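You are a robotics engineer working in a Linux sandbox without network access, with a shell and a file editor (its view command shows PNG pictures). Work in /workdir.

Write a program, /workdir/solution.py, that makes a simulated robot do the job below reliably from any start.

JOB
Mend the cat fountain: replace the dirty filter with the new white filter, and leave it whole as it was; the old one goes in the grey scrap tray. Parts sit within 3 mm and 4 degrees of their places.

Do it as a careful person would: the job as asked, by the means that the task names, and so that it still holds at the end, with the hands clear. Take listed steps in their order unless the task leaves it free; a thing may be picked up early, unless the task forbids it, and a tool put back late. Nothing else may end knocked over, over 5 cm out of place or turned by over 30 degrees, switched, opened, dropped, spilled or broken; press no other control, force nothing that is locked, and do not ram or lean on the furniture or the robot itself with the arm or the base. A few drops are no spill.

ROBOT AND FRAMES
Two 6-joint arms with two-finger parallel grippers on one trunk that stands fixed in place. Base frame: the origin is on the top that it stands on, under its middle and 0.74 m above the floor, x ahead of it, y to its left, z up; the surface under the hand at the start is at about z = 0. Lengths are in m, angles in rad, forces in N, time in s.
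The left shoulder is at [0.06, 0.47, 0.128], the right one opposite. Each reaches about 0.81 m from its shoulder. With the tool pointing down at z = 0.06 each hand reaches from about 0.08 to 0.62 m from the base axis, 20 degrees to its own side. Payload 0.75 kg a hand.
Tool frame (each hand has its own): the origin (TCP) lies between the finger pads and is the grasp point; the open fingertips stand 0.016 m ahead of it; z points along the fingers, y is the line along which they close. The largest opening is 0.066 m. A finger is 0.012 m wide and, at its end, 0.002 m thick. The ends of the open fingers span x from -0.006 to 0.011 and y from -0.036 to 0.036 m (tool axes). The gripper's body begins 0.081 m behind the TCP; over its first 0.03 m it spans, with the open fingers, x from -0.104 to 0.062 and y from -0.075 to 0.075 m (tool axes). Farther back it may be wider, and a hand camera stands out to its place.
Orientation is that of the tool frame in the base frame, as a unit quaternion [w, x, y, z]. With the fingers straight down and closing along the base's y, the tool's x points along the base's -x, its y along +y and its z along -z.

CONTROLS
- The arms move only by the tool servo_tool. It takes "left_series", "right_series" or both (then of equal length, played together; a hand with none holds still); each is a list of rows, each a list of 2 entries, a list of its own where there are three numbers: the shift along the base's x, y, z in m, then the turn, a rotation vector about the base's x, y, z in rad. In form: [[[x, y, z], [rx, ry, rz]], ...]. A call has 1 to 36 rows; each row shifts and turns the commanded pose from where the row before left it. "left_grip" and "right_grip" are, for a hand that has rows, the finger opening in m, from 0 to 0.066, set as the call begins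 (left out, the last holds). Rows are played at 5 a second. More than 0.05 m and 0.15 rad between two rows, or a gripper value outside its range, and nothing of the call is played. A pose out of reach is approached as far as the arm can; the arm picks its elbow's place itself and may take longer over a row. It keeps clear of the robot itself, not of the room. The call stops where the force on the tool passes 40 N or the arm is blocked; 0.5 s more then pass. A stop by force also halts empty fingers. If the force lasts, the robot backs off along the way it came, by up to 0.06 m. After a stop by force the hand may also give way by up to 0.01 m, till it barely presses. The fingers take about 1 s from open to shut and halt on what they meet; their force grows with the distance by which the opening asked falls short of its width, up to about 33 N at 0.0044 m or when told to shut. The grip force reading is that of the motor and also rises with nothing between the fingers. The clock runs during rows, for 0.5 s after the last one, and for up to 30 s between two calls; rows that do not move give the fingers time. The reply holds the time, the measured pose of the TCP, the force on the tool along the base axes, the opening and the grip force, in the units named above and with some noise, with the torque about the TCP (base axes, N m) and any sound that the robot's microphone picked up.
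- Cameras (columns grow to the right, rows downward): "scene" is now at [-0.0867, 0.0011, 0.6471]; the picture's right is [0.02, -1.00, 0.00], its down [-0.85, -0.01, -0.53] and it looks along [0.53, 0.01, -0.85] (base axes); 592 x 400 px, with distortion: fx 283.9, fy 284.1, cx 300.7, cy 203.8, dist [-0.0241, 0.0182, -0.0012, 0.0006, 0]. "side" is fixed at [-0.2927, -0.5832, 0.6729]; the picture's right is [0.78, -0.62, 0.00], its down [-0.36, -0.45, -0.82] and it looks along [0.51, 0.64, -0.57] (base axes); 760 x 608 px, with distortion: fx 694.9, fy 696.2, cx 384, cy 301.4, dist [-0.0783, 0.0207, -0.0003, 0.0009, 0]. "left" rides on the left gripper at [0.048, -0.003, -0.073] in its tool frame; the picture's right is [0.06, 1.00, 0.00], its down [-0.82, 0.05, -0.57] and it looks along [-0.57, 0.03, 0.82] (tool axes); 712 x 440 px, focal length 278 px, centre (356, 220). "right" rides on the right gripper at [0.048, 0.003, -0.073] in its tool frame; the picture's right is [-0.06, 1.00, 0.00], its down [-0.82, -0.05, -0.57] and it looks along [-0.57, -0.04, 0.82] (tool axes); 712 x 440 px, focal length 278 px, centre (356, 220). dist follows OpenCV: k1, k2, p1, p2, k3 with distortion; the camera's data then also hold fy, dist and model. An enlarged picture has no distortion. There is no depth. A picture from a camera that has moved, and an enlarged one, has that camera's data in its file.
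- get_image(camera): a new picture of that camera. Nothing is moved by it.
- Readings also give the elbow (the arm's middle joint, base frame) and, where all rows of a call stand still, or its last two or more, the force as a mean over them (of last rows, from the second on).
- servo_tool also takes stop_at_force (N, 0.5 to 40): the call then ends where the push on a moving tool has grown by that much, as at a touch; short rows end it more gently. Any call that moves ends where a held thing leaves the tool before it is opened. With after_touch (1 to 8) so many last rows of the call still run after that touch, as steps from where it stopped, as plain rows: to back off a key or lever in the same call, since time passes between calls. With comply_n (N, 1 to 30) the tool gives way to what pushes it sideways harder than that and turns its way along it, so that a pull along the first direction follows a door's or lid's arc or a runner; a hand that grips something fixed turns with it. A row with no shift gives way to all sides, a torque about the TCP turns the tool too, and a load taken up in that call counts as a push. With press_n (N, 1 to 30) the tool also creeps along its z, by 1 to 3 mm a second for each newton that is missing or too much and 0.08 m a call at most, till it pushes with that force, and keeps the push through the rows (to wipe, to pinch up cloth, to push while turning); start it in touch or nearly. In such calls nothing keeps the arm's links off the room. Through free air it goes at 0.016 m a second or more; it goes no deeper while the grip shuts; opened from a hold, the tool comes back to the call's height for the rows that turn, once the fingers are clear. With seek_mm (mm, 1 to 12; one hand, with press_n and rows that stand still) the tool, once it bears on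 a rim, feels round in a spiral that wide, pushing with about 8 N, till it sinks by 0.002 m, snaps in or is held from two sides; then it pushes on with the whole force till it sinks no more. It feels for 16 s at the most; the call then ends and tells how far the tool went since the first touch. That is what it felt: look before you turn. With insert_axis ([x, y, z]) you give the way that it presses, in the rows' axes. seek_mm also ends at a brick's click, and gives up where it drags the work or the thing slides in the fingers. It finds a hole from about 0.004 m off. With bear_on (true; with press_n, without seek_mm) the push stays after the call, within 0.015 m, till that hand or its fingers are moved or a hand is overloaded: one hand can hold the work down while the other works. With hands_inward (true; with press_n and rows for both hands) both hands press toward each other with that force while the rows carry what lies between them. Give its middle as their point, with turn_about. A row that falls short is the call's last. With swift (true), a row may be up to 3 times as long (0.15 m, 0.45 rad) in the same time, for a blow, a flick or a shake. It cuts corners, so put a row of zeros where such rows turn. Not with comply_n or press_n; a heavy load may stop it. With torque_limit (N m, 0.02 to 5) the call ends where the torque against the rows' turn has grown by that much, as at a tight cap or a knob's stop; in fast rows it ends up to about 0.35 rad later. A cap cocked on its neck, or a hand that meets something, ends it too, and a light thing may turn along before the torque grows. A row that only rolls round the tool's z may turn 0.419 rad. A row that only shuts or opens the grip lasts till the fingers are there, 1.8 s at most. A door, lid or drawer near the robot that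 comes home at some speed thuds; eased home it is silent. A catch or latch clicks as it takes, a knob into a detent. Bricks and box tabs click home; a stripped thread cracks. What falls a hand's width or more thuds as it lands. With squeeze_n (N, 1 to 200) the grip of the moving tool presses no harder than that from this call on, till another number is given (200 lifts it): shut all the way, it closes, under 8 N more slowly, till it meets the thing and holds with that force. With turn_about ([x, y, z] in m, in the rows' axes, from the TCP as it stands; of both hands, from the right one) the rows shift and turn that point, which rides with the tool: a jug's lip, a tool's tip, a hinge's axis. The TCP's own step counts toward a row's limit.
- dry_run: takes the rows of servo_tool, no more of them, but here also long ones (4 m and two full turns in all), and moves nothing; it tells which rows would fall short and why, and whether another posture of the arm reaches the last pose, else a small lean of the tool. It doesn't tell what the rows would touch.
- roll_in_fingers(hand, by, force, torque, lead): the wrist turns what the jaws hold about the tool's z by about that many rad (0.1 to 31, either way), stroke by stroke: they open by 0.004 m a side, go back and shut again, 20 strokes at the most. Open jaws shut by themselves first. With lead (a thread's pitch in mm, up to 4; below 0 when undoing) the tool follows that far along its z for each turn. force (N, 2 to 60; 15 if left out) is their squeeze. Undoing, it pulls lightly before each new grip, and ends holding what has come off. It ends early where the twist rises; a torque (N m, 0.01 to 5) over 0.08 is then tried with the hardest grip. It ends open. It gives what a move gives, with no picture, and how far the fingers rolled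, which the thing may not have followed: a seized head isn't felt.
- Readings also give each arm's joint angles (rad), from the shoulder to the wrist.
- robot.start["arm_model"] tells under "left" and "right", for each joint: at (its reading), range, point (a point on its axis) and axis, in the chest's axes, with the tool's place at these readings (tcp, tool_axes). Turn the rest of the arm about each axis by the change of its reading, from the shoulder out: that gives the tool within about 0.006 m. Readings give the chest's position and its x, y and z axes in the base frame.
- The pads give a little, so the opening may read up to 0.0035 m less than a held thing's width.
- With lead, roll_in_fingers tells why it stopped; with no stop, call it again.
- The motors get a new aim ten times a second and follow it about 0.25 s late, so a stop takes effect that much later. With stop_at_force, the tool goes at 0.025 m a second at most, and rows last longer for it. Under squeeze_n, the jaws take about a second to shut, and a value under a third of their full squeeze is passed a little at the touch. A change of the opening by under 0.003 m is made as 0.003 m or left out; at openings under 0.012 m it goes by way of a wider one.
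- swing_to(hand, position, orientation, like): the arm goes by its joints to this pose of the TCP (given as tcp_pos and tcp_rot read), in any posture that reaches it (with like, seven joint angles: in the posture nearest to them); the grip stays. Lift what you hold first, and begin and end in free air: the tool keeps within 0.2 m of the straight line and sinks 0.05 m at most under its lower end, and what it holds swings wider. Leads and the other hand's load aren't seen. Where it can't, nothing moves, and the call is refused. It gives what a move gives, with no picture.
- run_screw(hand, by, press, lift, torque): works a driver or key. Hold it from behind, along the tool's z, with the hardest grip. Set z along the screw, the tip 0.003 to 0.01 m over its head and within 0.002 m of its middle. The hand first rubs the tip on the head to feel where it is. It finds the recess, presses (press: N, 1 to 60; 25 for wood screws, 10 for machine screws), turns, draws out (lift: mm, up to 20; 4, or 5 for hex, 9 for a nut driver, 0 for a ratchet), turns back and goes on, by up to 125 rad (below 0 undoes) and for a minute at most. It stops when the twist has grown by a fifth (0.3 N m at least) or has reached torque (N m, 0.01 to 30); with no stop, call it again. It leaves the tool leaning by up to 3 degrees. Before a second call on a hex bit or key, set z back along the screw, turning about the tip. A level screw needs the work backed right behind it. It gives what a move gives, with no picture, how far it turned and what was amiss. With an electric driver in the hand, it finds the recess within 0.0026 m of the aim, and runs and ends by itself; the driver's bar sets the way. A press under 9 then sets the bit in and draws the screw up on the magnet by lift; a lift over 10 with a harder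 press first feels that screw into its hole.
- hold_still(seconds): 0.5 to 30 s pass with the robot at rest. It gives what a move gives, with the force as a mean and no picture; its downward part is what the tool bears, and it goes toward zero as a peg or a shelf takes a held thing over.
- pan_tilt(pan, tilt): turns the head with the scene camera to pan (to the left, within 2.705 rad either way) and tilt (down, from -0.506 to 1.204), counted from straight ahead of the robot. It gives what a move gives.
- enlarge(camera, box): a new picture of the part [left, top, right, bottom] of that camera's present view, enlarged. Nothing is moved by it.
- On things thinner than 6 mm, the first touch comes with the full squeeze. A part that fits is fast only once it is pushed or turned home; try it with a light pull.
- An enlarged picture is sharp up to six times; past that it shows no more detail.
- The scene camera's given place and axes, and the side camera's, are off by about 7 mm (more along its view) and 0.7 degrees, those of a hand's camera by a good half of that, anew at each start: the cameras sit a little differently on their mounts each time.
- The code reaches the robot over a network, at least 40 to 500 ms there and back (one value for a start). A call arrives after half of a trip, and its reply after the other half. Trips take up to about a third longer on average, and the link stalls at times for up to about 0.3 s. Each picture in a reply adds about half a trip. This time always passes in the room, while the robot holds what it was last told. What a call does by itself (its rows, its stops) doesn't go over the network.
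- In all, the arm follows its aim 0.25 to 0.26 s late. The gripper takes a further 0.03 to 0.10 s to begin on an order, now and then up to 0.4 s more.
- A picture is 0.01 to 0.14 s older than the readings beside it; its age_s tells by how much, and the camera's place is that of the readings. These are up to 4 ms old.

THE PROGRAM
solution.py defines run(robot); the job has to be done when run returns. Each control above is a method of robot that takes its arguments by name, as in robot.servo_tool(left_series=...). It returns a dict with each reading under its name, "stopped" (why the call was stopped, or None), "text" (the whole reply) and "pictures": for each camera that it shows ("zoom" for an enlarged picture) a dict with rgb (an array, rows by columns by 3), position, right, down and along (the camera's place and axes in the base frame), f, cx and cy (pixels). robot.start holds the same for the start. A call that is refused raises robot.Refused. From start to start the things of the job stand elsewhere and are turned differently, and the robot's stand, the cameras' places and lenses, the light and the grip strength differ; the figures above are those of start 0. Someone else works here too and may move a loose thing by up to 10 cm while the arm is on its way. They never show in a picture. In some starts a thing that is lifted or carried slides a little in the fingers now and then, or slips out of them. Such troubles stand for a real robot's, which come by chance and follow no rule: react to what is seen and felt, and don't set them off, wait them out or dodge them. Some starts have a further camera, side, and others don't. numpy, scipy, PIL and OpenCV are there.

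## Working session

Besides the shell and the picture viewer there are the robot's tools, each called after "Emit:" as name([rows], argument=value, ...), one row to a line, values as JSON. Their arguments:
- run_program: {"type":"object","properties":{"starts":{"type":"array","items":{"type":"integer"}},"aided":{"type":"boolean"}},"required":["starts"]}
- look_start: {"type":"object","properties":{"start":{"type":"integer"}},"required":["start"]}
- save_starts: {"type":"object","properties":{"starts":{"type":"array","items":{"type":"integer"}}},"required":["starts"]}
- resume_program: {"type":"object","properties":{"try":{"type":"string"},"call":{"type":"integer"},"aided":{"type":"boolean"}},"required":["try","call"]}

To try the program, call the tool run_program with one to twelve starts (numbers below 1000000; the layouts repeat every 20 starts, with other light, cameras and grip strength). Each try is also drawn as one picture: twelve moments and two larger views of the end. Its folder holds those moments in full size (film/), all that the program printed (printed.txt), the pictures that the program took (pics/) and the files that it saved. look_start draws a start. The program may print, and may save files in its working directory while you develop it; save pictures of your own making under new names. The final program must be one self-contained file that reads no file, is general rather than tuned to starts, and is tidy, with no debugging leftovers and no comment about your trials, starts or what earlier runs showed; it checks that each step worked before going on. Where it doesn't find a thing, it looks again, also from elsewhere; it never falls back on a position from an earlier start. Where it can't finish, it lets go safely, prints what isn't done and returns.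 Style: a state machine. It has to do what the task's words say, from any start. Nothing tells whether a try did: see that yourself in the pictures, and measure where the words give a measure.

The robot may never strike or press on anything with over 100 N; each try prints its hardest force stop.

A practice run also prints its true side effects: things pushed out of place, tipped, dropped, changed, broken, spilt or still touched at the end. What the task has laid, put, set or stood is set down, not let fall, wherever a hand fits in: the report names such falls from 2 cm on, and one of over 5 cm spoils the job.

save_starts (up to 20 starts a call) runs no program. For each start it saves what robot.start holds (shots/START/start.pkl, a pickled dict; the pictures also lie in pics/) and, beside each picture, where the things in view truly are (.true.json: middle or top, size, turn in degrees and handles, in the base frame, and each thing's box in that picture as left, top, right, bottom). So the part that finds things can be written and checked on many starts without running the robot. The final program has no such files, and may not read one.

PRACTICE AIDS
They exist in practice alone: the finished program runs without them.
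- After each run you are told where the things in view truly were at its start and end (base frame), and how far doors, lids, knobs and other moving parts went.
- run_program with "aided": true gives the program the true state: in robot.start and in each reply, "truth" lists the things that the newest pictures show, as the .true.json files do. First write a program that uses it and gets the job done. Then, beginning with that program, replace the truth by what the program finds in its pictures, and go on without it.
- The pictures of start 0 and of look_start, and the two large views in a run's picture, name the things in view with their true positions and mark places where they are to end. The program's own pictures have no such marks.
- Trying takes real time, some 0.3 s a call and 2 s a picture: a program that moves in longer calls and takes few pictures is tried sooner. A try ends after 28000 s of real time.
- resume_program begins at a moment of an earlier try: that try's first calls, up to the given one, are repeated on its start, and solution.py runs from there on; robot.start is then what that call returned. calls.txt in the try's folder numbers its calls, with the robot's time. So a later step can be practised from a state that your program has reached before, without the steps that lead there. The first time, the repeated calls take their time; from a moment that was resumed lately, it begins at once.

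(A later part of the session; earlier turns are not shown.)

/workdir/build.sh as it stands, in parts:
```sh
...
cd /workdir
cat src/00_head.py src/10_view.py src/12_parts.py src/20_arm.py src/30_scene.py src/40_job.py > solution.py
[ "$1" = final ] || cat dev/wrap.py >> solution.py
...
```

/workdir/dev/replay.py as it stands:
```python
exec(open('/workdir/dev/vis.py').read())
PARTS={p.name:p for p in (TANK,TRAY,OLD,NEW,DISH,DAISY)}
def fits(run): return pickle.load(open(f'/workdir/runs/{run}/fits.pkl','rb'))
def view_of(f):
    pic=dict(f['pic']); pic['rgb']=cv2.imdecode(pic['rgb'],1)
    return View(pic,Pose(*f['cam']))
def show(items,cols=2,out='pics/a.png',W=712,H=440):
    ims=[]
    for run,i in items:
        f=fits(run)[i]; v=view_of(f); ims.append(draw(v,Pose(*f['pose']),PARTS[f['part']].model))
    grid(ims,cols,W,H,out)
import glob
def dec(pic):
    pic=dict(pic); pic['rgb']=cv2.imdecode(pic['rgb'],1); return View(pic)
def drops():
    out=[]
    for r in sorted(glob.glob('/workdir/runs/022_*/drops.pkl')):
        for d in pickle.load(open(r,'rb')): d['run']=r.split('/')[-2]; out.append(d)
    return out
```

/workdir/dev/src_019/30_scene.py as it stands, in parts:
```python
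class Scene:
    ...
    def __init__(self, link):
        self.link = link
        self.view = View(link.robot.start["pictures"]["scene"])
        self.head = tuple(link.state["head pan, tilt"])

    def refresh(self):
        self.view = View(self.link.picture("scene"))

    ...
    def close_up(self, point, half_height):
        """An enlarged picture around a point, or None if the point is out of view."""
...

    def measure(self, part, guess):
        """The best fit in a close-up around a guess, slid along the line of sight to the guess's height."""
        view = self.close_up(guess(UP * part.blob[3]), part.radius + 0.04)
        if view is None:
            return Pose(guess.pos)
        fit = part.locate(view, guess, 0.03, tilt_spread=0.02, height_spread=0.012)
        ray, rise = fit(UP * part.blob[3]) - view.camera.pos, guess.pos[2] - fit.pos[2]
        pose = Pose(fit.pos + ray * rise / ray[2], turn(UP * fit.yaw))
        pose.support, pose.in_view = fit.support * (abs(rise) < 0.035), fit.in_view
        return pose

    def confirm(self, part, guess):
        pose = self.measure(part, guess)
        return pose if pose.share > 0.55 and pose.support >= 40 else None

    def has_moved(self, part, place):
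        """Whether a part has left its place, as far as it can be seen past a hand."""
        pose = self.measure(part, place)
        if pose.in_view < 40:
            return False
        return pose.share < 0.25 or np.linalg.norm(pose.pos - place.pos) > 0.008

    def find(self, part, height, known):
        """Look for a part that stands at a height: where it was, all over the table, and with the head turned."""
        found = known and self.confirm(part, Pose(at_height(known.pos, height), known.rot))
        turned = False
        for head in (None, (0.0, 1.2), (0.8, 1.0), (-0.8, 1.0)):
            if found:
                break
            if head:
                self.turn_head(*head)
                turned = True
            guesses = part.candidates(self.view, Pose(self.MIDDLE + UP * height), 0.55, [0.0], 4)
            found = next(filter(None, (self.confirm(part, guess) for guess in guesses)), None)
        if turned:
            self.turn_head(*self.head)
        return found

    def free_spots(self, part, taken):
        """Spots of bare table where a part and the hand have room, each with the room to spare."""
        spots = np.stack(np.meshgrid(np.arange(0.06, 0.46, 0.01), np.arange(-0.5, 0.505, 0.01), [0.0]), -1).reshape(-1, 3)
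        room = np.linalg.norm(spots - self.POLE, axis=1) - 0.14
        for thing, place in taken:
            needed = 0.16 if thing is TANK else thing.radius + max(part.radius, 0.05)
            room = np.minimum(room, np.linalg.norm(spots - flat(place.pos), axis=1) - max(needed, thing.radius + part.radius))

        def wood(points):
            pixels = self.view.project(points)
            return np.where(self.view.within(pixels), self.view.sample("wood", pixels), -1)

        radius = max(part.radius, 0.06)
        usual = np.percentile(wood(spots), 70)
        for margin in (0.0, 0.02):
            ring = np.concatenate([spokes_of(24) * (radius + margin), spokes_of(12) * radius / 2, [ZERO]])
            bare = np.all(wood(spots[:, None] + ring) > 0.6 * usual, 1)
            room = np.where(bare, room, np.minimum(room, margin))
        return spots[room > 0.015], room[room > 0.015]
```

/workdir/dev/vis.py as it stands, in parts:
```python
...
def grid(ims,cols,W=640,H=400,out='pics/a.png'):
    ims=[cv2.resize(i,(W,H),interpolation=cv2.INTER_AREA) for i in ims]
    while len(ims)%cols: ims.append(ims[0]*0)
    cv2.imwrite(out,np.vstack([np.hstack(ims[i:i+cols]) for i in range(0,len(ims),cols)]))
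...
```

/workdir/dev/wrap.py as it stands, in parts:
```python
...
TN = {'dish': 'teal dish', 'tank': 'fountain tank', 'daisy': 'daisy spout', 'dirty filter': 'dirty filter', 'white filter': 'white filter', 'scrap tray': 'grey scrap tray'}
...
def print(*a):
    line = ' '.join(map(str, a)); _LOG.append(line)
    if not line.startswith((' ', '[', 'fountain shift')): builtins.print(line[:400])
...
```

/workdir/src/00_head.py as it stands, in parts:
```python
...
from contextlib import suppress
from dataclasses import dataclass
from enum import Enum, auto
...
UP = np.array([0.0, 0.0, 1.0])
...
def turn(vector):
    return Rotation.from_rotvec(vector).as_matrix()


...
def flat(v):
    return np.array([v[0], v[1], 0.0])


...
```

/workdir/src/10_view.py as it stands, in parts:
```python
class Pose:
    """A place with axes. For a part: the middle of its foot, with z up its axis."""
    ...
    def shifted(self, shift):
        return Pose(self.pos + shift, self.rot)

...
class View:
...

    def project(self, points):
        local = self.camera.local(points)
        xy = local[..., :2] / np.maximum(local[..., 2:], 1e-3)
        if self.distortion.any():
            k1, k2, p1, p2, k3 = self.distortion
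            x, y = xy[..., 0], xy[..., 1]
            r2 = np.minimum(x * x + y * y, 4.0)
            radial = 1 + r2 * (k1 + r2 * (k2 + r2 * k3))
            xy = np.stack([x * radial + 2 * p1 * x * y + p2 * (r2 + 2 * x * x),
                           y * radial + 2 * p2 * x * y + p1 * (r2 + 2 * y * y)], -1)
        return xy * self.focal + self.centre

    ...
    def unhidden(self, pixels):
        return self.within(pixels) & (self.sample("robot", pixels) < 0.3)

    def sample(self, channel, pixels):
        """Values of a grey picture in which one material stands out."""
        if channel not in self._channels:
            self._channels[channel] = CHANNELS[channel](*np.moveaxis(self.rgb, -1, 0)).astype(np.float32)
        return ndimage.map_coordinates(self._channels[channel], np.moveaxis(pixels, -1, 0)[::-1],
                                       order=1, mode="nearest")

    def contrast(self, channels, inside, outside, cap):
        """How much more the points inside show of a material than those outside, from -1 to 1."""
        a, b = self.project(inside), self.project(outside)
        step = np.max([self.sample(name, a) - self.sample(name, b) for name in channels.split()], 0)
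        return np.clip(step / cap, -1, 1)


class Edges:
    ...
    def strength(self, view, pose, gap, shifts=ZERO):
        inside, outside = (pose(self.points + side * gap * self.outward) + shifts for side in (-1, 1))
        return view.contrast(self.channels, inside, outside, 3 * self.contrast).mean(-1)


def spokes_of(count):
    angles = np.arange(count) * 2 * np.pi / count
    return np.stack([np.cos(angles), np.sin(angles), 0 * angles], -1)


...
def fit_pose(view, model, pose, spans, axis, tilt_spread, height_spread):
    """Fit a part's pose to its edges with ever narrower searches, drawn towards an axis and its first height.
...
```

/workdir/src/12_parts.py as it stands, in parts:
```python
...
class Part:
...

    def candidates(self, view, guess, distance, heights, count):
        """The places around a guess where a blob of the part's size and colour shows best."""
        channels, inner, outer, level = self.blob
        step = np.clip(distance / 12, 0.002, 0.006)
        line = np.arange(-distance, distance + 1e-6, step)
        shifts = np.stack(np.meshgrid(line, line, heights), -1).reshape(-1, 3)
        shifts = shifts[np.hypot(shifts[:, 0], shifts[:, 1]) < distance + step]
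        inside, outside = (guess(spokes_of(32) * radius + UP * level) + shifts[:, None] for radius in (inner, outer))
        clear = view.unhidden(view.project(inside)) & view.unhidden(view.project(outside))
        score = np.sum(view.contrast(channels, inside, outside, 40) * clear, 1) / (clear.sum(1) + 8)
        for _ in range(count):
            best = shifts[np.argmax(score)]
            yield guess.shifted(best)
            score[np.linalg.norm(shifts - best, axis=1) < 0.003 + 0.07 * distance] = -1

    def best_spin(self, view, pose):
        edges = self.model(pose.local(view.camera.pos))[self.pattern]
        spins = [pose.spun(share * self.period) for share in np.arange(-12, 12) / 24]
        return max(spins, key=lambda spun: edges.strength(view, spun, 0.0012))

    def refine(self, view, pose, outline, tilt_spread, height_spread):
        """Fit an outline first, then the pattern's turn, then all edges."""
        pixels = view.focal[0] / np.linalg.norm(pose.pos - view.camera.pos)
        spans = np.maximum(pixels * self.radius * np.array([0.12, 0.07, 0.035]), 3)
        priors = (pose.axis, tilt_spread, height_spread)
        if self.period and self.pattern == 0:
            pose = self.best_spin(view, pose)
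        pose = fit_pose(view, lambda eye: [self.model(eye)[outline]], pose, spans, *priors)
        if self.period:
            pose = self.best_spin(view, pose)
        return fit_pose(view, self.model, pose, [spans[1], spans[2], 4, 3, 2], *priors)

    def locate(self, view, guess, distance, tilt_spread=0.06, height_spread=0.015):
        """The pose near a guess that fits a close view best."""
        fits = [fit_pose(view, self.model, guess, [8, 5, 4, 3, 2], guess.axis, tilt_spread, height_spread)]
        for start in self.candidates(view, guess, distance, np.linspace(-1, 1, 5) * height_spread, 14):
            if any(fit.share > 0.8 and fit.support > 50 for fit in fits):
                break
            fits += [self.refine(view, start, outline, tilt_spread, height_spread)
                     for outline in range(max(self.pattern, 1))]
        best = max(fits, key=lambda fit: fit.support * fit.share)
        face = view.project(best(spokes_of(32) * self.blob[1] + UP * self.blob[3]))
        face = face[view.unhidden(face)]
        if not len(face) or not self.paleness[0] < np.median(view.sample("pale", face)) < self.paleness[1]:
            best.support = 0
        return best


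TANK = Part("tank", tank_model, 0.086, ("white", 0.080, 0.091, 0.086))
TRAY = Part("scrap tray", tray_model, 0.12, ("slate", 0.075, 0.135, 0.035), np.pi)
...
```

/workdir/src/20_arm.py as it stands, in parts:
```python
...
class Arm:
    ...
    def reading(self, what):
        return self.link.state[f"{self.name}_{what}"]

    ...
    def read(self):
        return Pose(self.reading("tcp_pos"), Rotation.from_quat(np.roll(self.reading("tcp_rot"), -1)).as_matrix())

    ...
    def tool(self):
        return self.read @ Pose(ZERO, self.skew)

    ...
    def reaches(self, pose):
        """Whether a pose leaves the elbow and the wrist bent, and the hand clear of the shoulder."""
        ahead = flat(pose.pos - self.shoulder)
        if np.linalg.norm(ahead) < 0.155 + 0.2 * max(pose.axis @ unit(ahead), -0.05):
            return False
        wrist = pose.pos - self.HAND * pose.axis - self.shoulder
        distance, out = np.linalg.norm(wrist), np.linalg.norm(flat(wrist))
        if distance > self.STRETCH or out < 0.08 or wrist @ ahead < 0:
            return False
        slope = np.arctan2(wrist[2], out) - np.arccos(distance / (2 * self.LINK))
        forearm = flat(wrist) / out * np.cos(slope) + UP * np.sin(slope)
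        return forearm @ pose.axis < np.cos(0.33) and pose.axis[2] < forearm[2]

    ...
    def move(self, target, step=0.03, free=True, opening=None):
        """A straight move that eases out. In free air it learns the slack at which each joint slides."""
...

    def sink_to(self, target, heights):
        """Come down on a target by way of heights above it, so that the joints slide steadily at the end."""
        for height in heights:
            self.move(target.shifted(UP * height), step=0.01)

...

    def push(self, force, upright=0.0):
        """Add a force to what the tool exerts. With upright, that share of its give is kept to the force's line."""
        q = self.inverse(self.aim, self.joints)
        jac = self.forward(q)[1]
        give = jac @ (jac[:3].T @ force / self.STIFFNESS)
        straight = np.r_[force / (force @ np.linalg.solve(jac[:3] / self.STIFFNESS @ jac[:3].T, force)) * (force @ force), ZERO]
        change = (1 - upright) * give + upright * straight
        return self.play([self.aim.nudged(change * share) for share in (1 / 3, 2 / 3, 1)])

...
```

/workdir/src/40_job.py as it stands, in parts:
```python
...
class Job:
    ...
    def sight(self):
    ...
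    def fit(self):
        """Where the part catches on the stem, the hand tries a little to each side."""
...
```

View /workdir/pics/a.png

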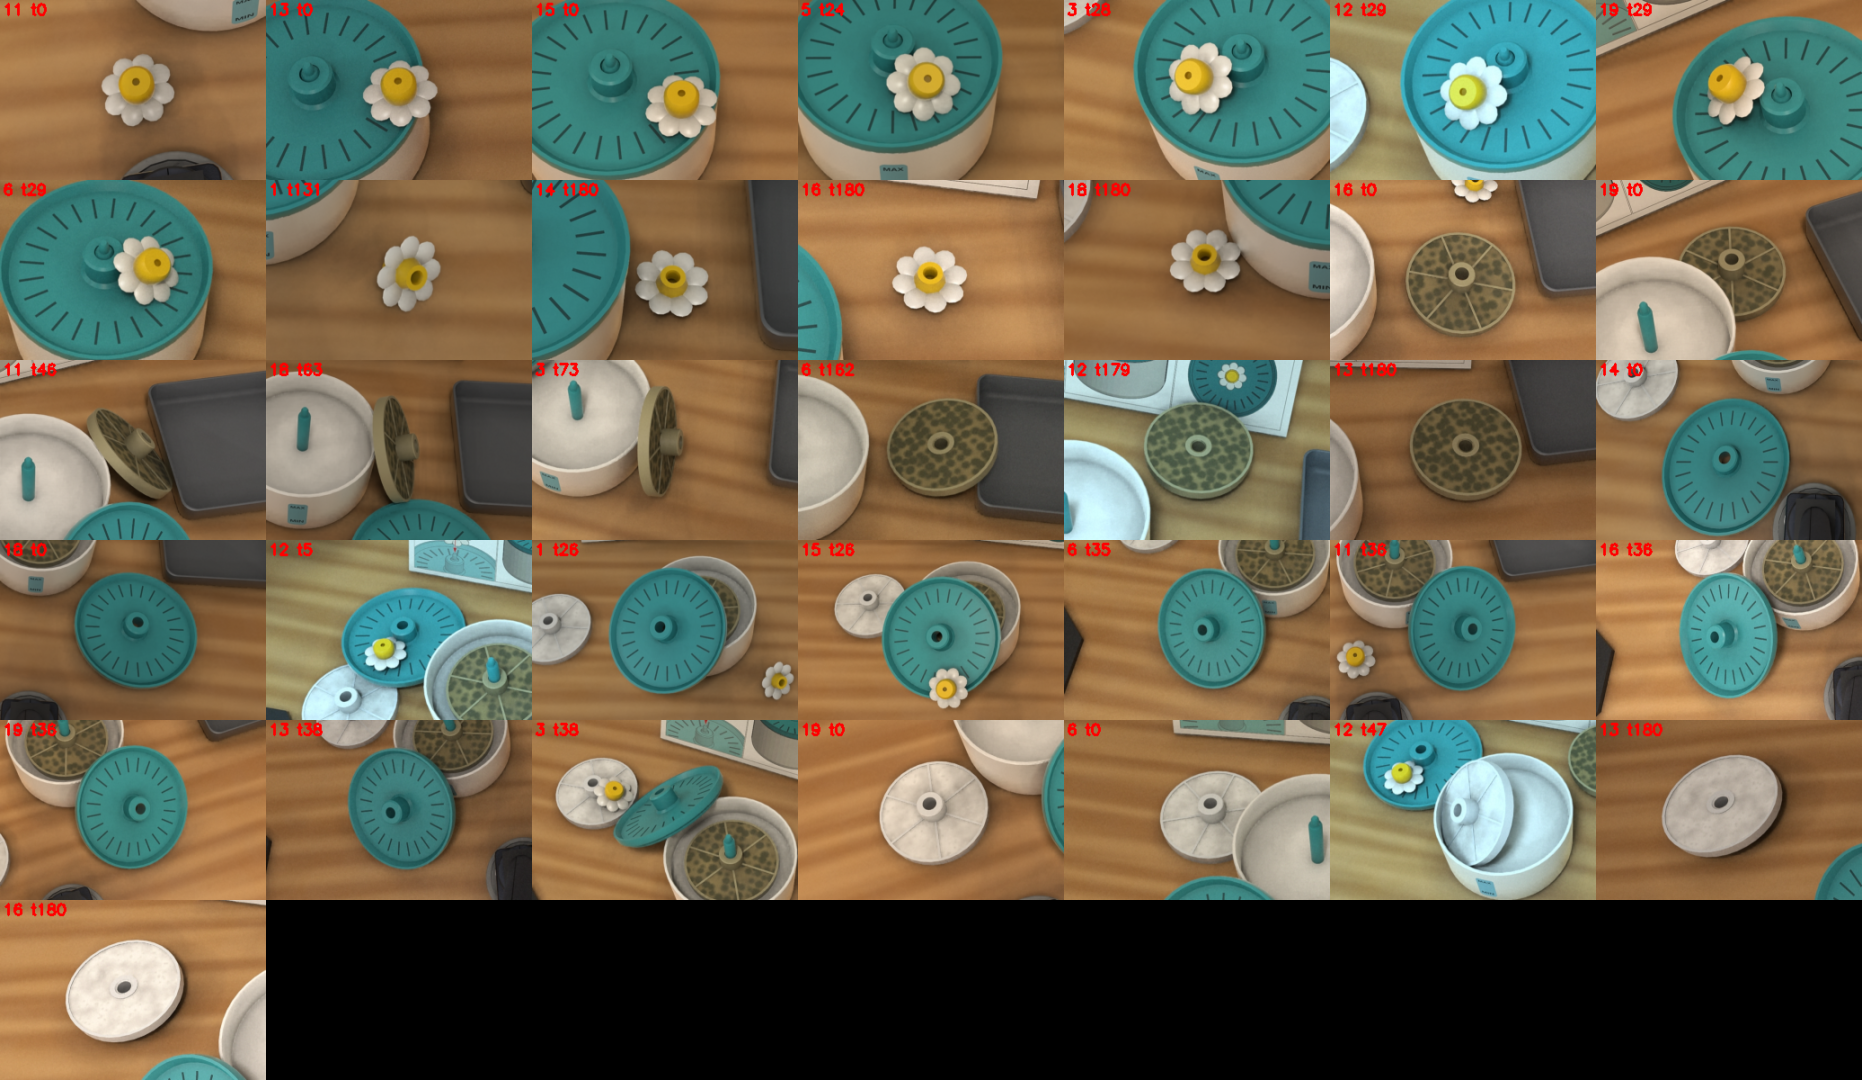

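```bash
cd /workdir && python3 - <<'EOF'
p='src/12_parts.py'; s=open(p).read()
old=s[s.index("    def candidates("):s.index("    def best_spin(")]
new='''    def candidates(self, view, guess, distance, heights, count):
        """The places around a guess where a blob of the part's size and colour shows best, each with its score."""
        channels, inner, outer, level = self.blob
        step = np.clip(distance / 12, 0.002, 0.006)
        line = np.arange(-distance, distance + 1e-6, step)
        shifts = np.stack(np.meshgrid(line, line, heights), -1).reshape(-1, 3)
        shifts = shifts[np.hypot(shifts[:, 0], shifts[:, 1]) < distance + step]
        inside, outside = (view.project(guess(spokes_of(32) * radius + UP * level) + shifts[:, None])
                           for radius in (inner, outer))
        clear = view.unhidden(inside) & view.unhidden(outside)
        score = np.sum(view.contrast(channels, inside, outside, 40) * clear, 1) / (clear.sum(1) + 8)
        for _ in range(count):
            best = shifts[np.argmax(score)]
            yield guess.shifted(best), score.max()
            score[np.linalg.norm(shifts - best, axis=1) < 0.003 + 0.07 * distance] = -1

    def slanted_candidates(self, view, middle, distance, heights):
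        """The best place around a middle for each way that the part may lean, the clearest first."""
        slants = [np.eye(3)] + [turn(axis * tilt) for tilt in (0.45, 0.8, 1.15) for axis in spokes_of(10)]
        guesses = (Pose(middle - rot[:, 2] * self.blob[3], rot) for rot in slants)
        scored = [next(self.candidates(view, guess, distance, heights, 1)) for guess in guesses]
        return [pose for pose, _ in sorted(scored, key=lambda pair: -pair[1])]

'''
s=s.replace(old,new)
old=s[s.index("    def locate("):s.index("TANK = Part")]
new='''    def best_of(self, view, fits):
        """The best supported fit. It loses its support if the face there has the wrong colour."""
        best = max(fits, key=lambda fit: fit.support * fit.share)
        face = view.project(best(spokes_of(32) * self.blob[1] + UP * self.blob[3]))
        face = face[view.unhidden(face)]
        if not len(face) or not self.paleness[0] < np.median(view.sample("pale", face)) < self.paleness[1]:
            best.support = 0
        return best

    def locate(self, view, guess, distance, tilt_spread=0.06, height_spread=0.015):
        """The pose near a guess that fits a close view best."""
        fits = [fit_pose(view, self.model, guess, [8, 5, 4, 3, 2], guess.axis, tilt_spread, height_spread)]
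        for start, _ in self.candidates(view, guess, distance, np.linspace(-1, 1, 5) * height_spread, 14):
            if any(fit.share > 0.8 and fit.support > 50 for fit in fits):
                break
            fits += self.refine(view, start, tilt_spread, height_spread)
        return self.best_of(view, fits)

    def locate_aslant(self, view, middle, distance):
        """The pose near a middle that fits a close view best, however the part leans."""
        starts = self.slanted_candidates(view, middle, distance, np.linspace(-1, 1, 3) * distance)
        return self.best_of(view, [fit for start in starts[:16] for fit in self.refine(view, start, 0.5, 0.04)])


'''
s=s.replace(old,new)
old=s[s.index("    def refine("):s.index("    def best_of(")]
new='''    def refine(self, view, start, tilt_spread, height_spread):
        """A fit by way of each outline: first the outline, then the pattern's turn, then all edges."""
        pixels = view.focal[0] / np.linalg.norm(start.pos - view.camera.pos)
        spans = np.maximum(pixels * self.radius * np.array([0.12, 0.07, 0.035]), 3)
        priors = (start.axis, tilt_spread, height_spread)
        if self.period and self.pattern == 0:
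            start = self.best_spin(view, start)
        for outline in range(max(self.pattern, 1)):
            pose = fit_pose(view, lambda eye: [self.model(eye)[outline]], start, spans, *priors)
            if self.period:
                pose = self.best_spin(view, pose)
            yield fit_pose(view, self.model, pose, [spans[1], spans[2], 4, 3, 2], *priors)

'''
s=s.replace(old,new)
open(p,'w').write(s)
p='src/10_view.py'; s=open(p).read()
s=s.replace('''        """How much more the points inside show of a material than those outside, from -1 to 1."""
        a, b = self.project(inside), self.project(outside)
        step = np.max([self.sample(name, a) - self.sample(name, b) for name in channels.split()], 0)
''','''        """How much more the pixels inside show of a material than those outside, from -1 to 1."""
        step = np.max([self.sample(name, inside) - self.sample(name, outside) for name in channels.split()], 0)
''')
s=s.replace("inside, outside = (pose(self.points + side * gap * self.outward) + shifts for side in (-1, 1))","inside, outside = (view.project(pose(self.points + side * gap * self.outward) + shifts) for side in (-1, 1))")
open(p,'w').write(s)
p='src/30_scene.py'; s=open(p).read()
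s=s.replace("(self.confirm(part, guess) for guess in guesses)","(self.confirm(part, guess) for guess, _ in guesses)")
open(p,'w').write(s)
EOF
cat > dev/trace_test.py <<'EOF'
exec(open('dev/replay.py').read())
D=sorted(drops(),key=lambda d:(d['part'],d['truth'][TN[d['part']]]['tilt'])); ims=[]
k=int(sys.argv[1])
for d in D[k::2]:
    part=PARTS[d['part']]; t=d['truth'][TN[d['part']]]; c=np.array(t['centre']); v=dec(d['after']); t0=time.time()
    C=part.slanted_candidates(v,flat(d['at'][0]),0.22,[0.015,0.06,0.105]); t1=time.time()
    px=v.project(c); ds=[int(np.linalg.norm(v.project(p(UP*part.blob[3]))-px)*2.4) for p in C]
    good=[p for p,x in zip(C,ds) if x<30]
    mid=good[0](UP*part.blob[3]) if good else c
    z=dec(d['zoom']); f=part.locate_aslant(z,mid,0.02)
    print(d['run'][9:],d['part'][:5],'t',t['tilt'],'coarse',ds[:8],f"{t1-t0:.1f}s | share {f.share:.2f} n {f.support} tilt {np.degrees(f.tilt):.0f} err {((f(UP*t['size'][2]/2)-c)*1e3).round()} {time.time()-t1:.1f}s",flush=True)
EOF
(python3 dev/trace_test.py 0 > /tmp/t0 & python3 dev/trace_test.py 1 > /tmp/t1; wait); paste -d'\n' /tmp/t0 /tmp/t1
```

```text
11 daisy t 0 coarse [3, 3, 3, 3, 3, 6, 3, 6] 3.9s | share 1.00 n 84 tilt 0 err [-1. -2. 10.] 0.6s
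13 daisy t 0 coarse [3, 3, 3, 3, 3, 3, 3, 3] 4.1s | share 0.99 n 83 tilt 0 err [-2.  0.  6.] 0.7s
15 daisy t 0 coarse [16, 13, 16, 16, 16, 16, 13, 13] 4.0s | share 0.96 n 81 tilt 1 err [-10. -11.  -2.] 0.7s
5 daisy t 24 coarse [9, 5, 5, 9, 9, 9, 9, 155] 4.1s | share 1.00 n 84 tilt 24 err [-2.  6. 16.] 0.7s
3 daisy t 28 coarse [8, 8, 14, 8, 8, 14, 8, 58] 3.8s | share 1.00 n 84 tilt 29 err [ 6.  1. 12.] 0.7s
12 daisy t 29 coarse [8, 8, 8, 8, 8, 8, 8, 8] 3.8s | share 0.99 n 83 tilt 29 err [  5.  -1. -11.] 0.7s
19 daisy t 29 coarse [4, 4, 3, 3, 3, 3, 3, 3] 3.6s | share 0.89 n 75 tilt 29 err [-0. -1.  6.] 0.6s
6 daisy t 29 coarse [12, 12, 12, 12, 12, 12, 13, 13] 3.5s | share 1.00 n 84 tilt 29 err [  7. -11.  -5.] 0.6s
1 daisy t 131 coarse [8, 7, 7, 7, 7, 8, 8, 7] 3.9s | share 0.68 n 57 tilt 49 err [-15.  -5.  26.] 0.7s
14 daisy t 180 coarse [7, 7, 7, 7, 7, 7, 7, 6] 3.8s | share 0.68 n 57 tilt 1 err [-20.  -1.  25.] 0.7s
16 daisy t 180 coarse [6, 8, 6, 6, 6, 6, 6, 6] 3.9s | share 0.68 n 57 tilt 0 err [-12.   5.  14.] 0.7s
18 daisy t 180 coarse [9, 9, 9, 9, 6, 8, 9, 9] 3.8s | share 0.65 n 55 tilt 1 err [ 8. -5.  9.] 0.7s
16 dirty t 0 coarse [171, 171, 167, 167, 166, 163, 167, 258] 4.5s | share 1.00 n 236 tilt 0 err [-11.   6.   1.] 1.3s
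19 dirty t 0 coarse [126, 145, 133, 135, 148, 192, 122, 217] 4.4s | share 0.78 n 184 tilt 0 err [ 1. -2.  4.] 1.2s
11 dirty t 46 coarse [107, 205, 213, 113, 179, 224, 221, 196] 4.7s | share 0.30 n 71 tilt 44 err [-4.  3.  8.] 1.2s
18 dirty t 63 coarse [135, 131, 164, 181, 180, 200, 106, 168] 4.5s | share 0.72 n 171 tilt 63 err [ 7. -5. -4.] 1.2s
3 dirty t 73 coarse [221, 203, 212, 222, 196, 196, 198, 201] 4.5s | share 0.72 n 169 tilt 74 err [ 6.  1. 10.] 1.2s
6 dirty t 162 coarse [254, 247, 277, 259, 271, 262, 261, 262] 4.3s | share 0.61 n 145 tilt 19 err [ 7. -7. 11.] 1.2s
12 dirty t 179 coarse [228, 231, 223, 231, 231, 233, 208, 233] 4.6s | share 0.61 n 145 tilt 1 err [ 6. -1.  6.] 1.3s
13 dirty t 180 coarse [359, 364, 356, 369, 359, 350, 371, 364] 4.6s | share 0.50 n 118 tilt 0 err [-2.  0. 22.] 1.3s
14 dish t 0 coarse [18, 18, 12, 21, 14, 22, 8, 22] 3.9s | share 0.93 n 284 tilt 0 err [-17.   0.  16.] 0.8s
18 dish t 0 coarse [8, 3, 5, 3, 3, 6, 3, 3] 3.9s | share 0.90 n 275 tilt 0 err [ 7. -4. -4.] 0.7s
12 dish t 5 coarse [8, 14, 18, 20, 15, 13, 12, 18] 4.0s | share 0.77 n 234 tilt 5 err [  6.  -1. -13.] 0.8s
1 dish t 26 coarse [0, 0, 10, 9, 7, 0, 8, 0] 4.0s | share 0.91 n 278 tilt 26 err [-8. -0. 18.] 0.8s
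15 dish t 26 coarse [15, 15, 20, 15, 11, 15, 20, 6] 4.0s | share 0.88 n 268 tilt 26 err [ -8. -10.  -6.] 0.8s
6 dish t 35 coarse [17, 22, 26, 17, 17, 15, 24, 22] 4.1s | share 0.95 n 290 tilt 35 err [  8. -11. -10.] 0.7s
11 dish t 36 coarse [15, 5, 6, 7, 9, 11, 10, 5] 3.8s | share 0.96 n 292 tilt 36 err [-1. -2. 10.] 0.8s
16 dish t 36 coarse [10, 8, 6, 3, 26, 3, 16, 19] 3.7s | share 0.97 n 295 tilt 36 err [-6.  7.  4.] 0.8s
19 dish t 36 coarse [8, 8, 12, 2, 3, 9, 10, 0] 4.1s | share 0.97 n 294 tilt 36 err [ 1. -2.  4.] 0.8s
13 dish t 38 coarse [12, 4, 1, 8, 4, 15, 21, 4] 3.9s | share 0.97 n 296 tilt 38 err [0. 1. 5.] 0.7s
3 dish t 38 coarse [9, 14, 17, 60, 14, 70, 34, 62] 3.9s | share 0.37 n 112 tilt 37 err [ 3. -4. 16.] 0.7s
19 white t 0 coarse [6, 3, 3, 3, 3, 3, 3, 6] 3.9s | share 0.98 n 231 tilt 0 err [ 1. -2.  3.] 1.1s
6 white t 0 coarse [13, 8, 14, 8, 159, 160, 146, 8] 3.8s | share 0.79 n 186 tilt 1 err [  9. -12. -11.] 1.1s
12 white t 47 coarse [21, 10, 19, 16, 11, 10, 13, 20] 3.8s | share 0.61 n 143 tilt 48 err [  8.  -1. -16.] 1.2s
13 white t 180 coarse [13, 9, 9, 13, 13, 13, 13, 8] 4.0s | share 0.64 n 151 tilt 0 err [ 2. -0. 23.] 1.1s
16 white t 180 coarse [8, 4, 10, 10, 10, 10, 16, 10] 3.9s | share 0.67 n 158 tilt 0 err [-5.  4. 23.] 1.1s
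```

```bash
cd /workdir && python3 - <<'EOF'
p='src/10_view.py'; s=open(p).read()
s=s.replace('''    def project(self, points):
''','''    def changes_since(self, earlier):
        """This view with all that looks as in an earlier one painted over in the table's colour."""
        changed = (np.abs(self.rgb - earlier.rgb).max(-1) > 14).astype(np.uint8)
        changed = cv2.dilate(cv2.morphologyEx(changed, cv2.MORPH_OPEN, np.ones((3, 3))), np.ones((3, 3)))
        width, height = self.size
        table = np.median(self.rgb[height // 3:-height // 4, width // 4:-width // 4], (0, 1))
        view = copy(self)
        view.rgb, view._channels = np.where(changed[..., None], self.rgb, table), {}
        return view

    def project(self, points):
''')
open(p,'w').write(s)
p='src/00_head.py'; s=open(p).read()
s=s.replace("from dataclasses import","from copy import copy\nfrom dataclasses import")
open(p,'w').write(s)
EOF
cat > dev/trace_test.py <<'EOF'
exec(open('dev/replay.py').read())
D=sorted(drops(),key=lambda d:(d['part'],d['truth'][TN[d['part']]]['tilt'])); ims=[]
k=int(sys.argv[1])
for d in D[k::2]:
    part=PARTS[d['part']]; t=d['truth'][TN[d['part']]]; c=np.array(t['centre']); v=dec(d['after']).changes_since(dec(d['before'])); t0=time.time()
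    C=part.slanted_candidates(v,flat(d['at'][0]),0.25,[0.015,0.06,0.105]); t1=time.time()
    px=v.project(c); ds=[int(np.linalg.norm(v.project(p(UP*part.blob[3]))-px)*2.4) for p in C]
    print(d['run'][9:],d['part'][:5],'t',t['tilt'],'coarse',ds[:12],f"{t1-t0:.1f}s",flush=True)
    ims.append(v.rgb.astype(np.uint8)[80:320,120:480,::-1].copy())
if k==0: grid(ims,6,300,200)
EOF
(python3 dev/trace_test.py 0 > /tmp/t0 & python3 dev/trace_test.py 1 > /tmp/t1; wait); paste -d'\n' /tmp/t0 /tmp/t1
```

```text
11 daisy t 0 coarse [3, 3, 3, 3, 3, 6, 3, 6, 1, 3, 1, 1] 5.0s
13 daisy t 0 coarse [3, 3, 3, 3, 3, 3, 3, 3, 3, 22, 3, 3] 4.8s
15 daisy t 0 coarse [16, 13, 16, 16, 16, 13, 16, 13, 16, 16, 15, 16] 4.8s
5 daisy t 24 coarse [9, 5, 5, 9, 9, 9, 9, 9, 17, 13, 8, 5] 5.0s
3 daisy t 28 coarse [8, 8, 14, 8, 8, 14, 8, 14, 12, 14, 31, 28] 4.9s
12 daisy t 29 coarse [8, 8, 8, 8, 8, 8, 8, 8, 8, 2, 8, 8] 5.2s
19 daisy t 29 coarse [3, 4, 4, 3, 3, 3, 3, 3, 3, 3, 3, 22] 5.0s
6 daisy t 29 coarse [12, 12, 12, 12, 12, 12, 12, 14, 12, 13, 13, 7] 4.9s
1 daisy t 131 coarse [8, 7, 7, 7, 7, 8, 7, 8, 8, 4, 7, 3] 4.8s
14 daisy t 180 coarse [7, 7, 7, 7, 7, 7, 7, 6, 6, 6, 6, 7] 4.6s
16 daisy t 180 coarse [6, 8, 6, 6, 8, 6, 6, 6, 6, 6, 6, 6] 4.8s
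18 daisy t 180 coarse [9, 9, 9, 9, 6, 6, 8, 9, 9, 9, 9, 9] 4.9s
16 dirty t 0 coarse [17, 11, 17, 17, 19, 243, 154, 17, 17, 17, 238, 177] 6.1s
19 dirty t 0 coarse [139, 145, 145, 134, 130, 136, 123, 123, 126, 124, 123, 141] 6.0s
11 dirty t 46 coarse [224, 209, 222, 227, 202, 205, 202, 134, 213, 206, 205, 206] 5.8s
18 dirty t 63 coarse [162, 158, 159, 157, 143, 137, 144, 143, 137, 158, 143, 168] 5.8s
3 dirty t 73 coarse [144, 144, 134, 151, 159, 157, 138, 138, 146, 159, 138, 138] 5.9s
6 dirty t 162 coarse [13, 178, 188, 10, 10, 10, 17, 181, 175, 15, 15, 166] 5.8s
12 dirty t 179 coarse [158, 169, 113, 161, 156, 105, 109, 154, 156, 149, 170, 103] 5.9s
13 dirty t 180 coarse [5, 2, 3, 274, 271, 2, 204, 2, 185, 211, 4, 269] 5.7s
14 dish t 0 coarse [18, 18, 12, 21, 14, 22, 8, 22, 15, 3, 15, 15] 4.9s
18 dish t 0 coarse [8, 3, 5, 3, 3, 6, 3, 3, 17, 3, 27, 8] 5.1s
12 dish t 5 coarse [8, 14, 19, 18, 24, 22, 13, 20, 30, 14, 28, 15] 5.0s
1 dish t 26 coarse [9, 5, 9, 0, 19, 20, 13, 23, 28, 44, 15, 32] 5.0s
15 dish t 26 coarse [15, 12, 18, 15, 12, 12, 6, 23, 20, 6, 17, 11] 5.0s
6 dish t 35 coarse [17, 22, 26, 17, 17, 15, 24, 22, 21, 26, 21, 3] 4.8s
11 dish t 36 coarse [15, 5, 7, 14, 10, 9, 6, 6, 19, 20, 7, 7] 5.0s
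16 dish t 36 coarse [10, 7, 6, 3, 11, 16, 3, 16, 23, 19, 21, 12] 4.9s
19 dish t 36 coarse [8, 8, 14, 3, 9, 10, 0, 3, 13, 11, 3, 11] 5.0s
13 dish t 38 coarse [12, 4, 8, 7, 21, 11, 15, 15, 15, 34, 33, 11] 5.0s
3 dish t 38 coarse [9, 14, 29, 60, 17, 36, 112, 34, 41, 26, 41, 98] 5.0s
19 white t 0 coarse [3, 3, 3, 3, 3, 3, 6, 3, 6, 5, 8, 17] 5.1s
6 white t 0 coarse [13, 14, 13, 3, 16, 8, 8, 18, 23, 8, 24, 19] 5.1s
12 white t 47 coarse [10, 21, 25, 12, 25, 3, 18, 8, 11, 28, 16, 26] 5.1s
13 white t 180 coarse [13, 9, 9, 16, 9, 13, 13, 16, 8, 13, 7, 16] 4.9s
16 white t 180 coarse [8, 4, 10, 16, 10, 10, 10, 10, 10, 10, 16, 5] 5.1s
```

View /workdir/pics/a.png

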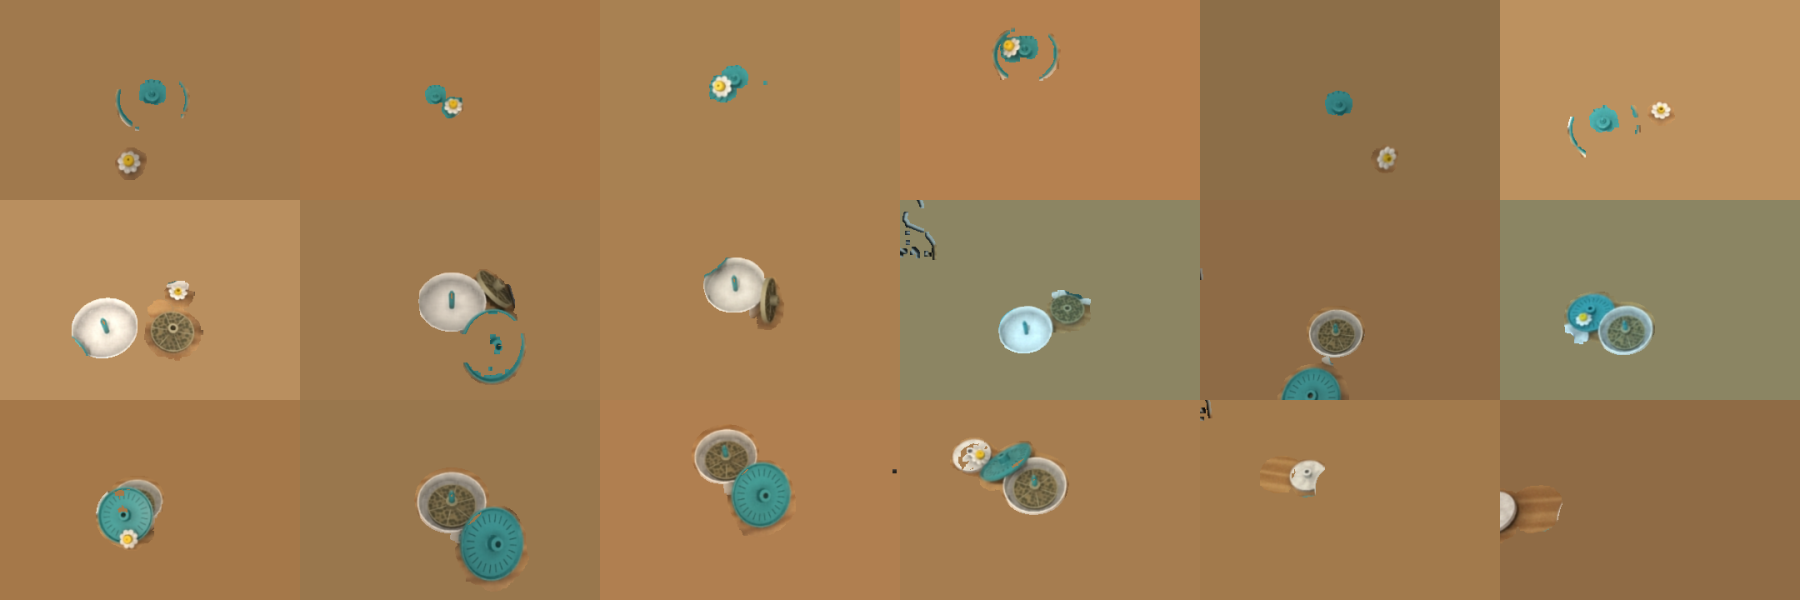

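```bash
cd /workdir && python3 - <<'EOF'
p='src/12_parts.py'; s=open(p).read()
s=s.replace('''        score = np.sum(view.contrast(channels, inside, outside, 40) * clear, 1) / (clear.sum(1) + 8)
''','''        contrast = view.contrast(channels, inside, outside, 40) * self.right_shade(view, inside)
        score = np.sum(contrast * clear, 1) / (clear.sum(1) + 8)
''')
s=s.replace('''    def candidates(''','''    def right_shade(self, view, pixels):
        paleness = view.sample("pale", pixels)
        return (paleness > self.paleness[0]) & (paleness < self.paleness[1])

    def candidates(''')
s=s.replace('''        face = face[view.unhidden(face)]
        if not len(face) or not self.paleness[0] < np.median(view.sample("pale", face)) < self.paleness[1]:
''','''        face = face[view.unhidden(face)]
        if self.right_shade(view, face).sum() <= len(face) / 2:
''')
open(p,'w').write(s)
EOF
cat > dev/trace_test.py <<'EOF'
exec(open('dev/replay.py').read())
D=sorted(drops(),key=lambda d:(d['part'],d['truth'][TN[d['part']]]['tilt'])); ims=[]
k=int(sys.argv[1])
for d in D:
    if 'filter' not in d['part']: continue
    part=PARTS[d['part']]; t=d['truth'][TN[d['part']]]; c=np.array(t['centre']); v=dec(d['after']); t0=time.time()
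    if k: v=v.changes_since(dec(d['before']))
    C=part.slanted_candidates(v,flat(d['at'][0]),0.25,[0.015,0.06,0.105]); t1=time.time()
    px=v.project(c); ds=[int(np.linalg.norm(v.project(p(UP*part.blob[3]))-px)*2.4) for p in C]
    print(k,d['run'][9:],d['part'][:5],'t',t['tilt'],'coarse',ds[:12],f"{t1-t0:.1f}s",flush=True)
EOF
(python3 dev/trace_test.py 0 > /tmp/t0 & python3 dev/trace_test.py 1 > /tmp/t1; wait); cat /tmp/t0 /tmp/t1
```

```text
0 16 dirty t 0 coarse [17, 11, 17, 17, 19, 19, 17, 17, 17, 19, 21, 22] 6.1s
0 19 dirty t 0 coarse [154, 148, 155, 152, 148, 8, 308, 154, 2, 151, 318, 144] 6.4s
0 11 dirty t 46 coarse [185, 166, 185, 289, 213, 169, 169, 130, 294, 289, 166, 295] 6.5s
0 18 dirty t 63 coarse [170, 165, 167, 170, 177, 188, 182, 170, 182, 127, 163, 166] 6.3s
0 3 dirty t 73 coarse [255, 175, 272, 225, 182, 96, 211, 206, 92, 252, 187, 90] 6.3s
0 6 dirty t 162 coarse [10, 6, 10, 10, 11, 10, 163, 143, 10, 142, 19, 162] 6.4s
0 12 dirty t 179 coarse [219, 230, 2, 6, 6, 6, 6, 141, 6, 10, 144, 6] 6.3s
0 13 dirty t 180 coarse [175, 5, 179, 164, 2, 3, 175, 175, 176, 2, 182, 160] 6.2s
0 19 white t 0 coarse [6, 3, 3, 3, 6, 3, 6, 3, 8, 3, 6, 3] 5.3s
0 6 white t 0 coarse [13, 18, 8, 8, 161, 160, 9, 147, 141, 147, 131, 141] 5.3s
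0 12 white t 47 coarse [21, 10, 19, 16, 11, 10, 13, 20, 11, 72, 93, 72] 5.2s
0 13 white t 180 coarse [13, 9, 16, 7, 16, 8, 9, 16, 18, 339, 16, 7] 5.7s
0 16 white t 180 coarse [8, 4, 10, 10, 10, 16, 10, 10, 10, 10, 5, 1] 6.0s
1 16 dirty t 0 coarse [17, 11, 17, 17, 19, 19, 17, 17, 17, 19, 11, 17] 6.4s
1 19 dirty t 0 coarse [8, 2, 8, 11, 16, 13, 8, 9, 8, 22, 7, 9] 6.7s
1 11 dirty t 46 coarse [170, 149, 167, 179, 165, 205, 141, 181, 117, 184, 199, 190] 6.5s
1 18 dirty t 63 coarse [5, 17, 28, 5, 12, 24, 34, 36, 48, 36, 47, 53] 6.3s
1 3 dirty t 73 coarse [14, 229, 37, 244, 33, 237, 247, 27, 217, 249, 38, 228] 6.3s
1 6 dirty t 162 coarse [13, 10, 10, 10, 17, 15, 15, 13, 17, 20, 15, 31] 6.4s
1 12 dirty t 179 coarse [2, 6, 6, 6, 6, 11, 6, 10, 6, 15, 3, 1] 6.4s
1 13 dirty t 180 coarse [5, 2, 3, 2, 2, 4, 4, 7, 7, 13, 8, 22] 6.3s
1 19 white t 0 coarse [3, 3, 3, 3, 6, 3, 3, 3, 8, 3, 6, 15] 5.4s
1 6 white t 0 coarse [13, 8, 18, 8, 16, 18, 19, 8, 24, 10, 9, 19] 5.3s
1 12 white t 47 coarse [10, 21, 25, 11, 15, 11, 25, 16, 28, 17, 26, 7] 5.3s
1 13 white t 180 coarse [13, 9, 16, 7, 16, 8, 9, 16, 18, 16, 7, 11] 6.1s
1 16 white t 180 coarse [8, 4, 10, 16, 10, 10, 10, 4, 10, 10, 5, 16] 6.0s
```

```bash
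cd /workdir && python3 - <<'EOF'
p='src/30_scene.py'; s=open(p).read()
s=s.replace('''        self.head = tuple(link.state["head pan, tilt"])
''','''        self.head = tuple(link.state["head pan, tilt"])
        self.orderly = self.view  # the last view in which all things were accounted for
        self.rise = 0.0           # how much higher things truly stand than the camera's data put them
''')
old=s[s.index("    def measure("):s.index("    def has_moved(")]
new='''    def slid(self, part, fit, rise):
        """A fit, slid along the line of sight."""
        ray = fit(UP * part.blob[3]) - self.view.camera.pos
        return fit.shifted(ray * rise / ray[2])

    def measure(self, part, guess):
        """The best fit in a close-up around a guess, stood level at the guess's height."""
        view = self.close_up(guess(UP * part.blob[3]), part.radius + 0.04)
        if view is None:
            return Pose(guess.pos)
        fit = part.locate(view, guess, 0.03, tilt_spread=0.02, height_spread=0.012)
        rise = guess.pos[2] - fit.pos[2]
        pose = Pose(self.slid(part, fit, rise).pos, turn(UP * fit.yaw))
        pose.support, pose.in_view = fit.support * (abs(rise) < 0.035), fit.in_view
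        if pose.share > 0.8:
            self.rise = (self.rise + rise) / 2
        return pose

    def confirm(self, part, guess):
        pose = self.measure(part, guess)
        return pose if pose.share > 0.55 and pose.support >= 40 else None

'''
s=s.replace(old,new)
s=s.replace('''    def free_spots(''','''    def spots_to_search(self, part, below):
        """A point below where a part fell, then the spots around it that have changed and look most like the part."""
        yield below + UP * part.blob[3]
        tried, view = [], self.view.changes_since(self.orderly)
        for guess in part.slanted_candidates(view, flat(below), 0.25, [0.015, 0.06, 0.105]):
            middle = guess(UP * part.blob[3])
            if len(tried) < 6 and all(np.linalg.norm(view.project(middle) - pixel) > 10 for pixel in tried):
                tried.append(view.project(middle))
                yield middle

    def find_fallen(self, part, below):
        """Look for a part that has fallen, at any height and however it leans."""
        best = Pose(below)
        for middle in self.spots_to_search(part, below):
            view = self.close_up(middle, part.radius + 0.04)
            if view:
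                best = max(best, part.locate_aslant(view, middle, 0.025), key=lambda fit: fit.support)
            if best.share > 0.7:
                break
        return self.slid(part, best, self.rise) if best.share > 0.27 else None

    def free_spots(''')
open(p,'w').write(s)

p='src/20_arm.py'; s=open(p).read()
s=s.replace("return forearm @ pose.axis < np.cos(0.33) and","return np.cos(2.05) < forearm @ pose.axis < np.cos(0.33) and")
old=s[s.index("    def sink_to("):s.index("    def push(")]
new='''    def sink_to(self, target, heights, up=UP):
        """Come down on a target by way of heights above it, so that the joints slide steadily at the end."""
        for height in heights:
            self.move(target.shifted(up * height), step=0.01)

    def feel_down(self, target, heights, up=UP):
        """Sink through heights above a target till something bears the tool; gives the height reached, or None."""
        unborne = self.reading("force") @ up
        for height in heights:
            self.move(target.shifted(up * height), step=0.006, free=False)
            reached = (self.tool.pos - target.pos) @ up
            lag, push = reached - height, self.reading("force") @ up - unborne
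            if lag > 0.0055 or (lag > 0.002 and push > 8):
                return reached
        return None

'''
s=s.replace(old,new)
open(p,'w').write(s)
EOF
sed -n 1,140p src/40_job.py | grep -n "" | sed -n 18,60p
```

```text
18:    GIVE_UP = auto()  # let go safely and tell what is not done
19:    END = auto()
20:
21:
22:class Job:
23:    """The state machine. Each state is the method of its name, and gives the state that follows."""
24:
25:    WHOLE = [NEW, DISH, DAISY]
26:    GRIP_POINT = np.array([0.002, 0.0, 0.008])
27:    LEANS = np.radians([15, 22, 30, 38, 6, -3])
28:    OPEN = 0.066
29:    TRAVEL_HEIGHT, CARRY_HEIGHT, STEM_HEIGHT = 0.22, 0.158, 0.127
30:    DISH_FLOOR, TRAY_FLOOR = 0.011, 0.004
31:    MOST_SETBACKS = 8
32:
33:    def __init__(self, robot):
34:        self.link = Link(robot)
35:        self.scene = Scene(self.link)
36:        self.arms = [Arm(self.link, "left"), Arm(self.link, "right")]
37:        self.stack, self.clicked = [OLD, DISH, DAISY], False
38:        self.places = {}               # where the things stand that are not on the stem
39:        self.yaws = {}                 # how the part on each seat was turned
40:        self.part, self.hand, self.lean, self.errand = DAISY, self.arms[0], self.LEANS[0], State.PARK
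41:        self.goal = self.goal_skew = None
42:        self.grasp = None              # the held part's pose in the tool's axes
43:        self.astray = False            # whether the part's whereabouts are in doubt
44:        self.setbacks = 0
45:
46:    def run(self):
47:        state = State.SURVEY
48:        while state is not State.END:
49:            try:
50:                state = getattr(self, state.name.lower())()
51:            except (Setback, self.link.robot.Refused) as setback:
52:                print(f"{state.name}: {setback}")
53:                self.setbacks += 1
54:                state = State.RECOVER if self.setbacks <= self.MOST_SETBACKS else State.GIVE_UP
55:
56:    # Where things are, and which hand gets there
57:
58:    @property
59:    def landmark(self):
60:        """What shows the fountain's place best."""
```

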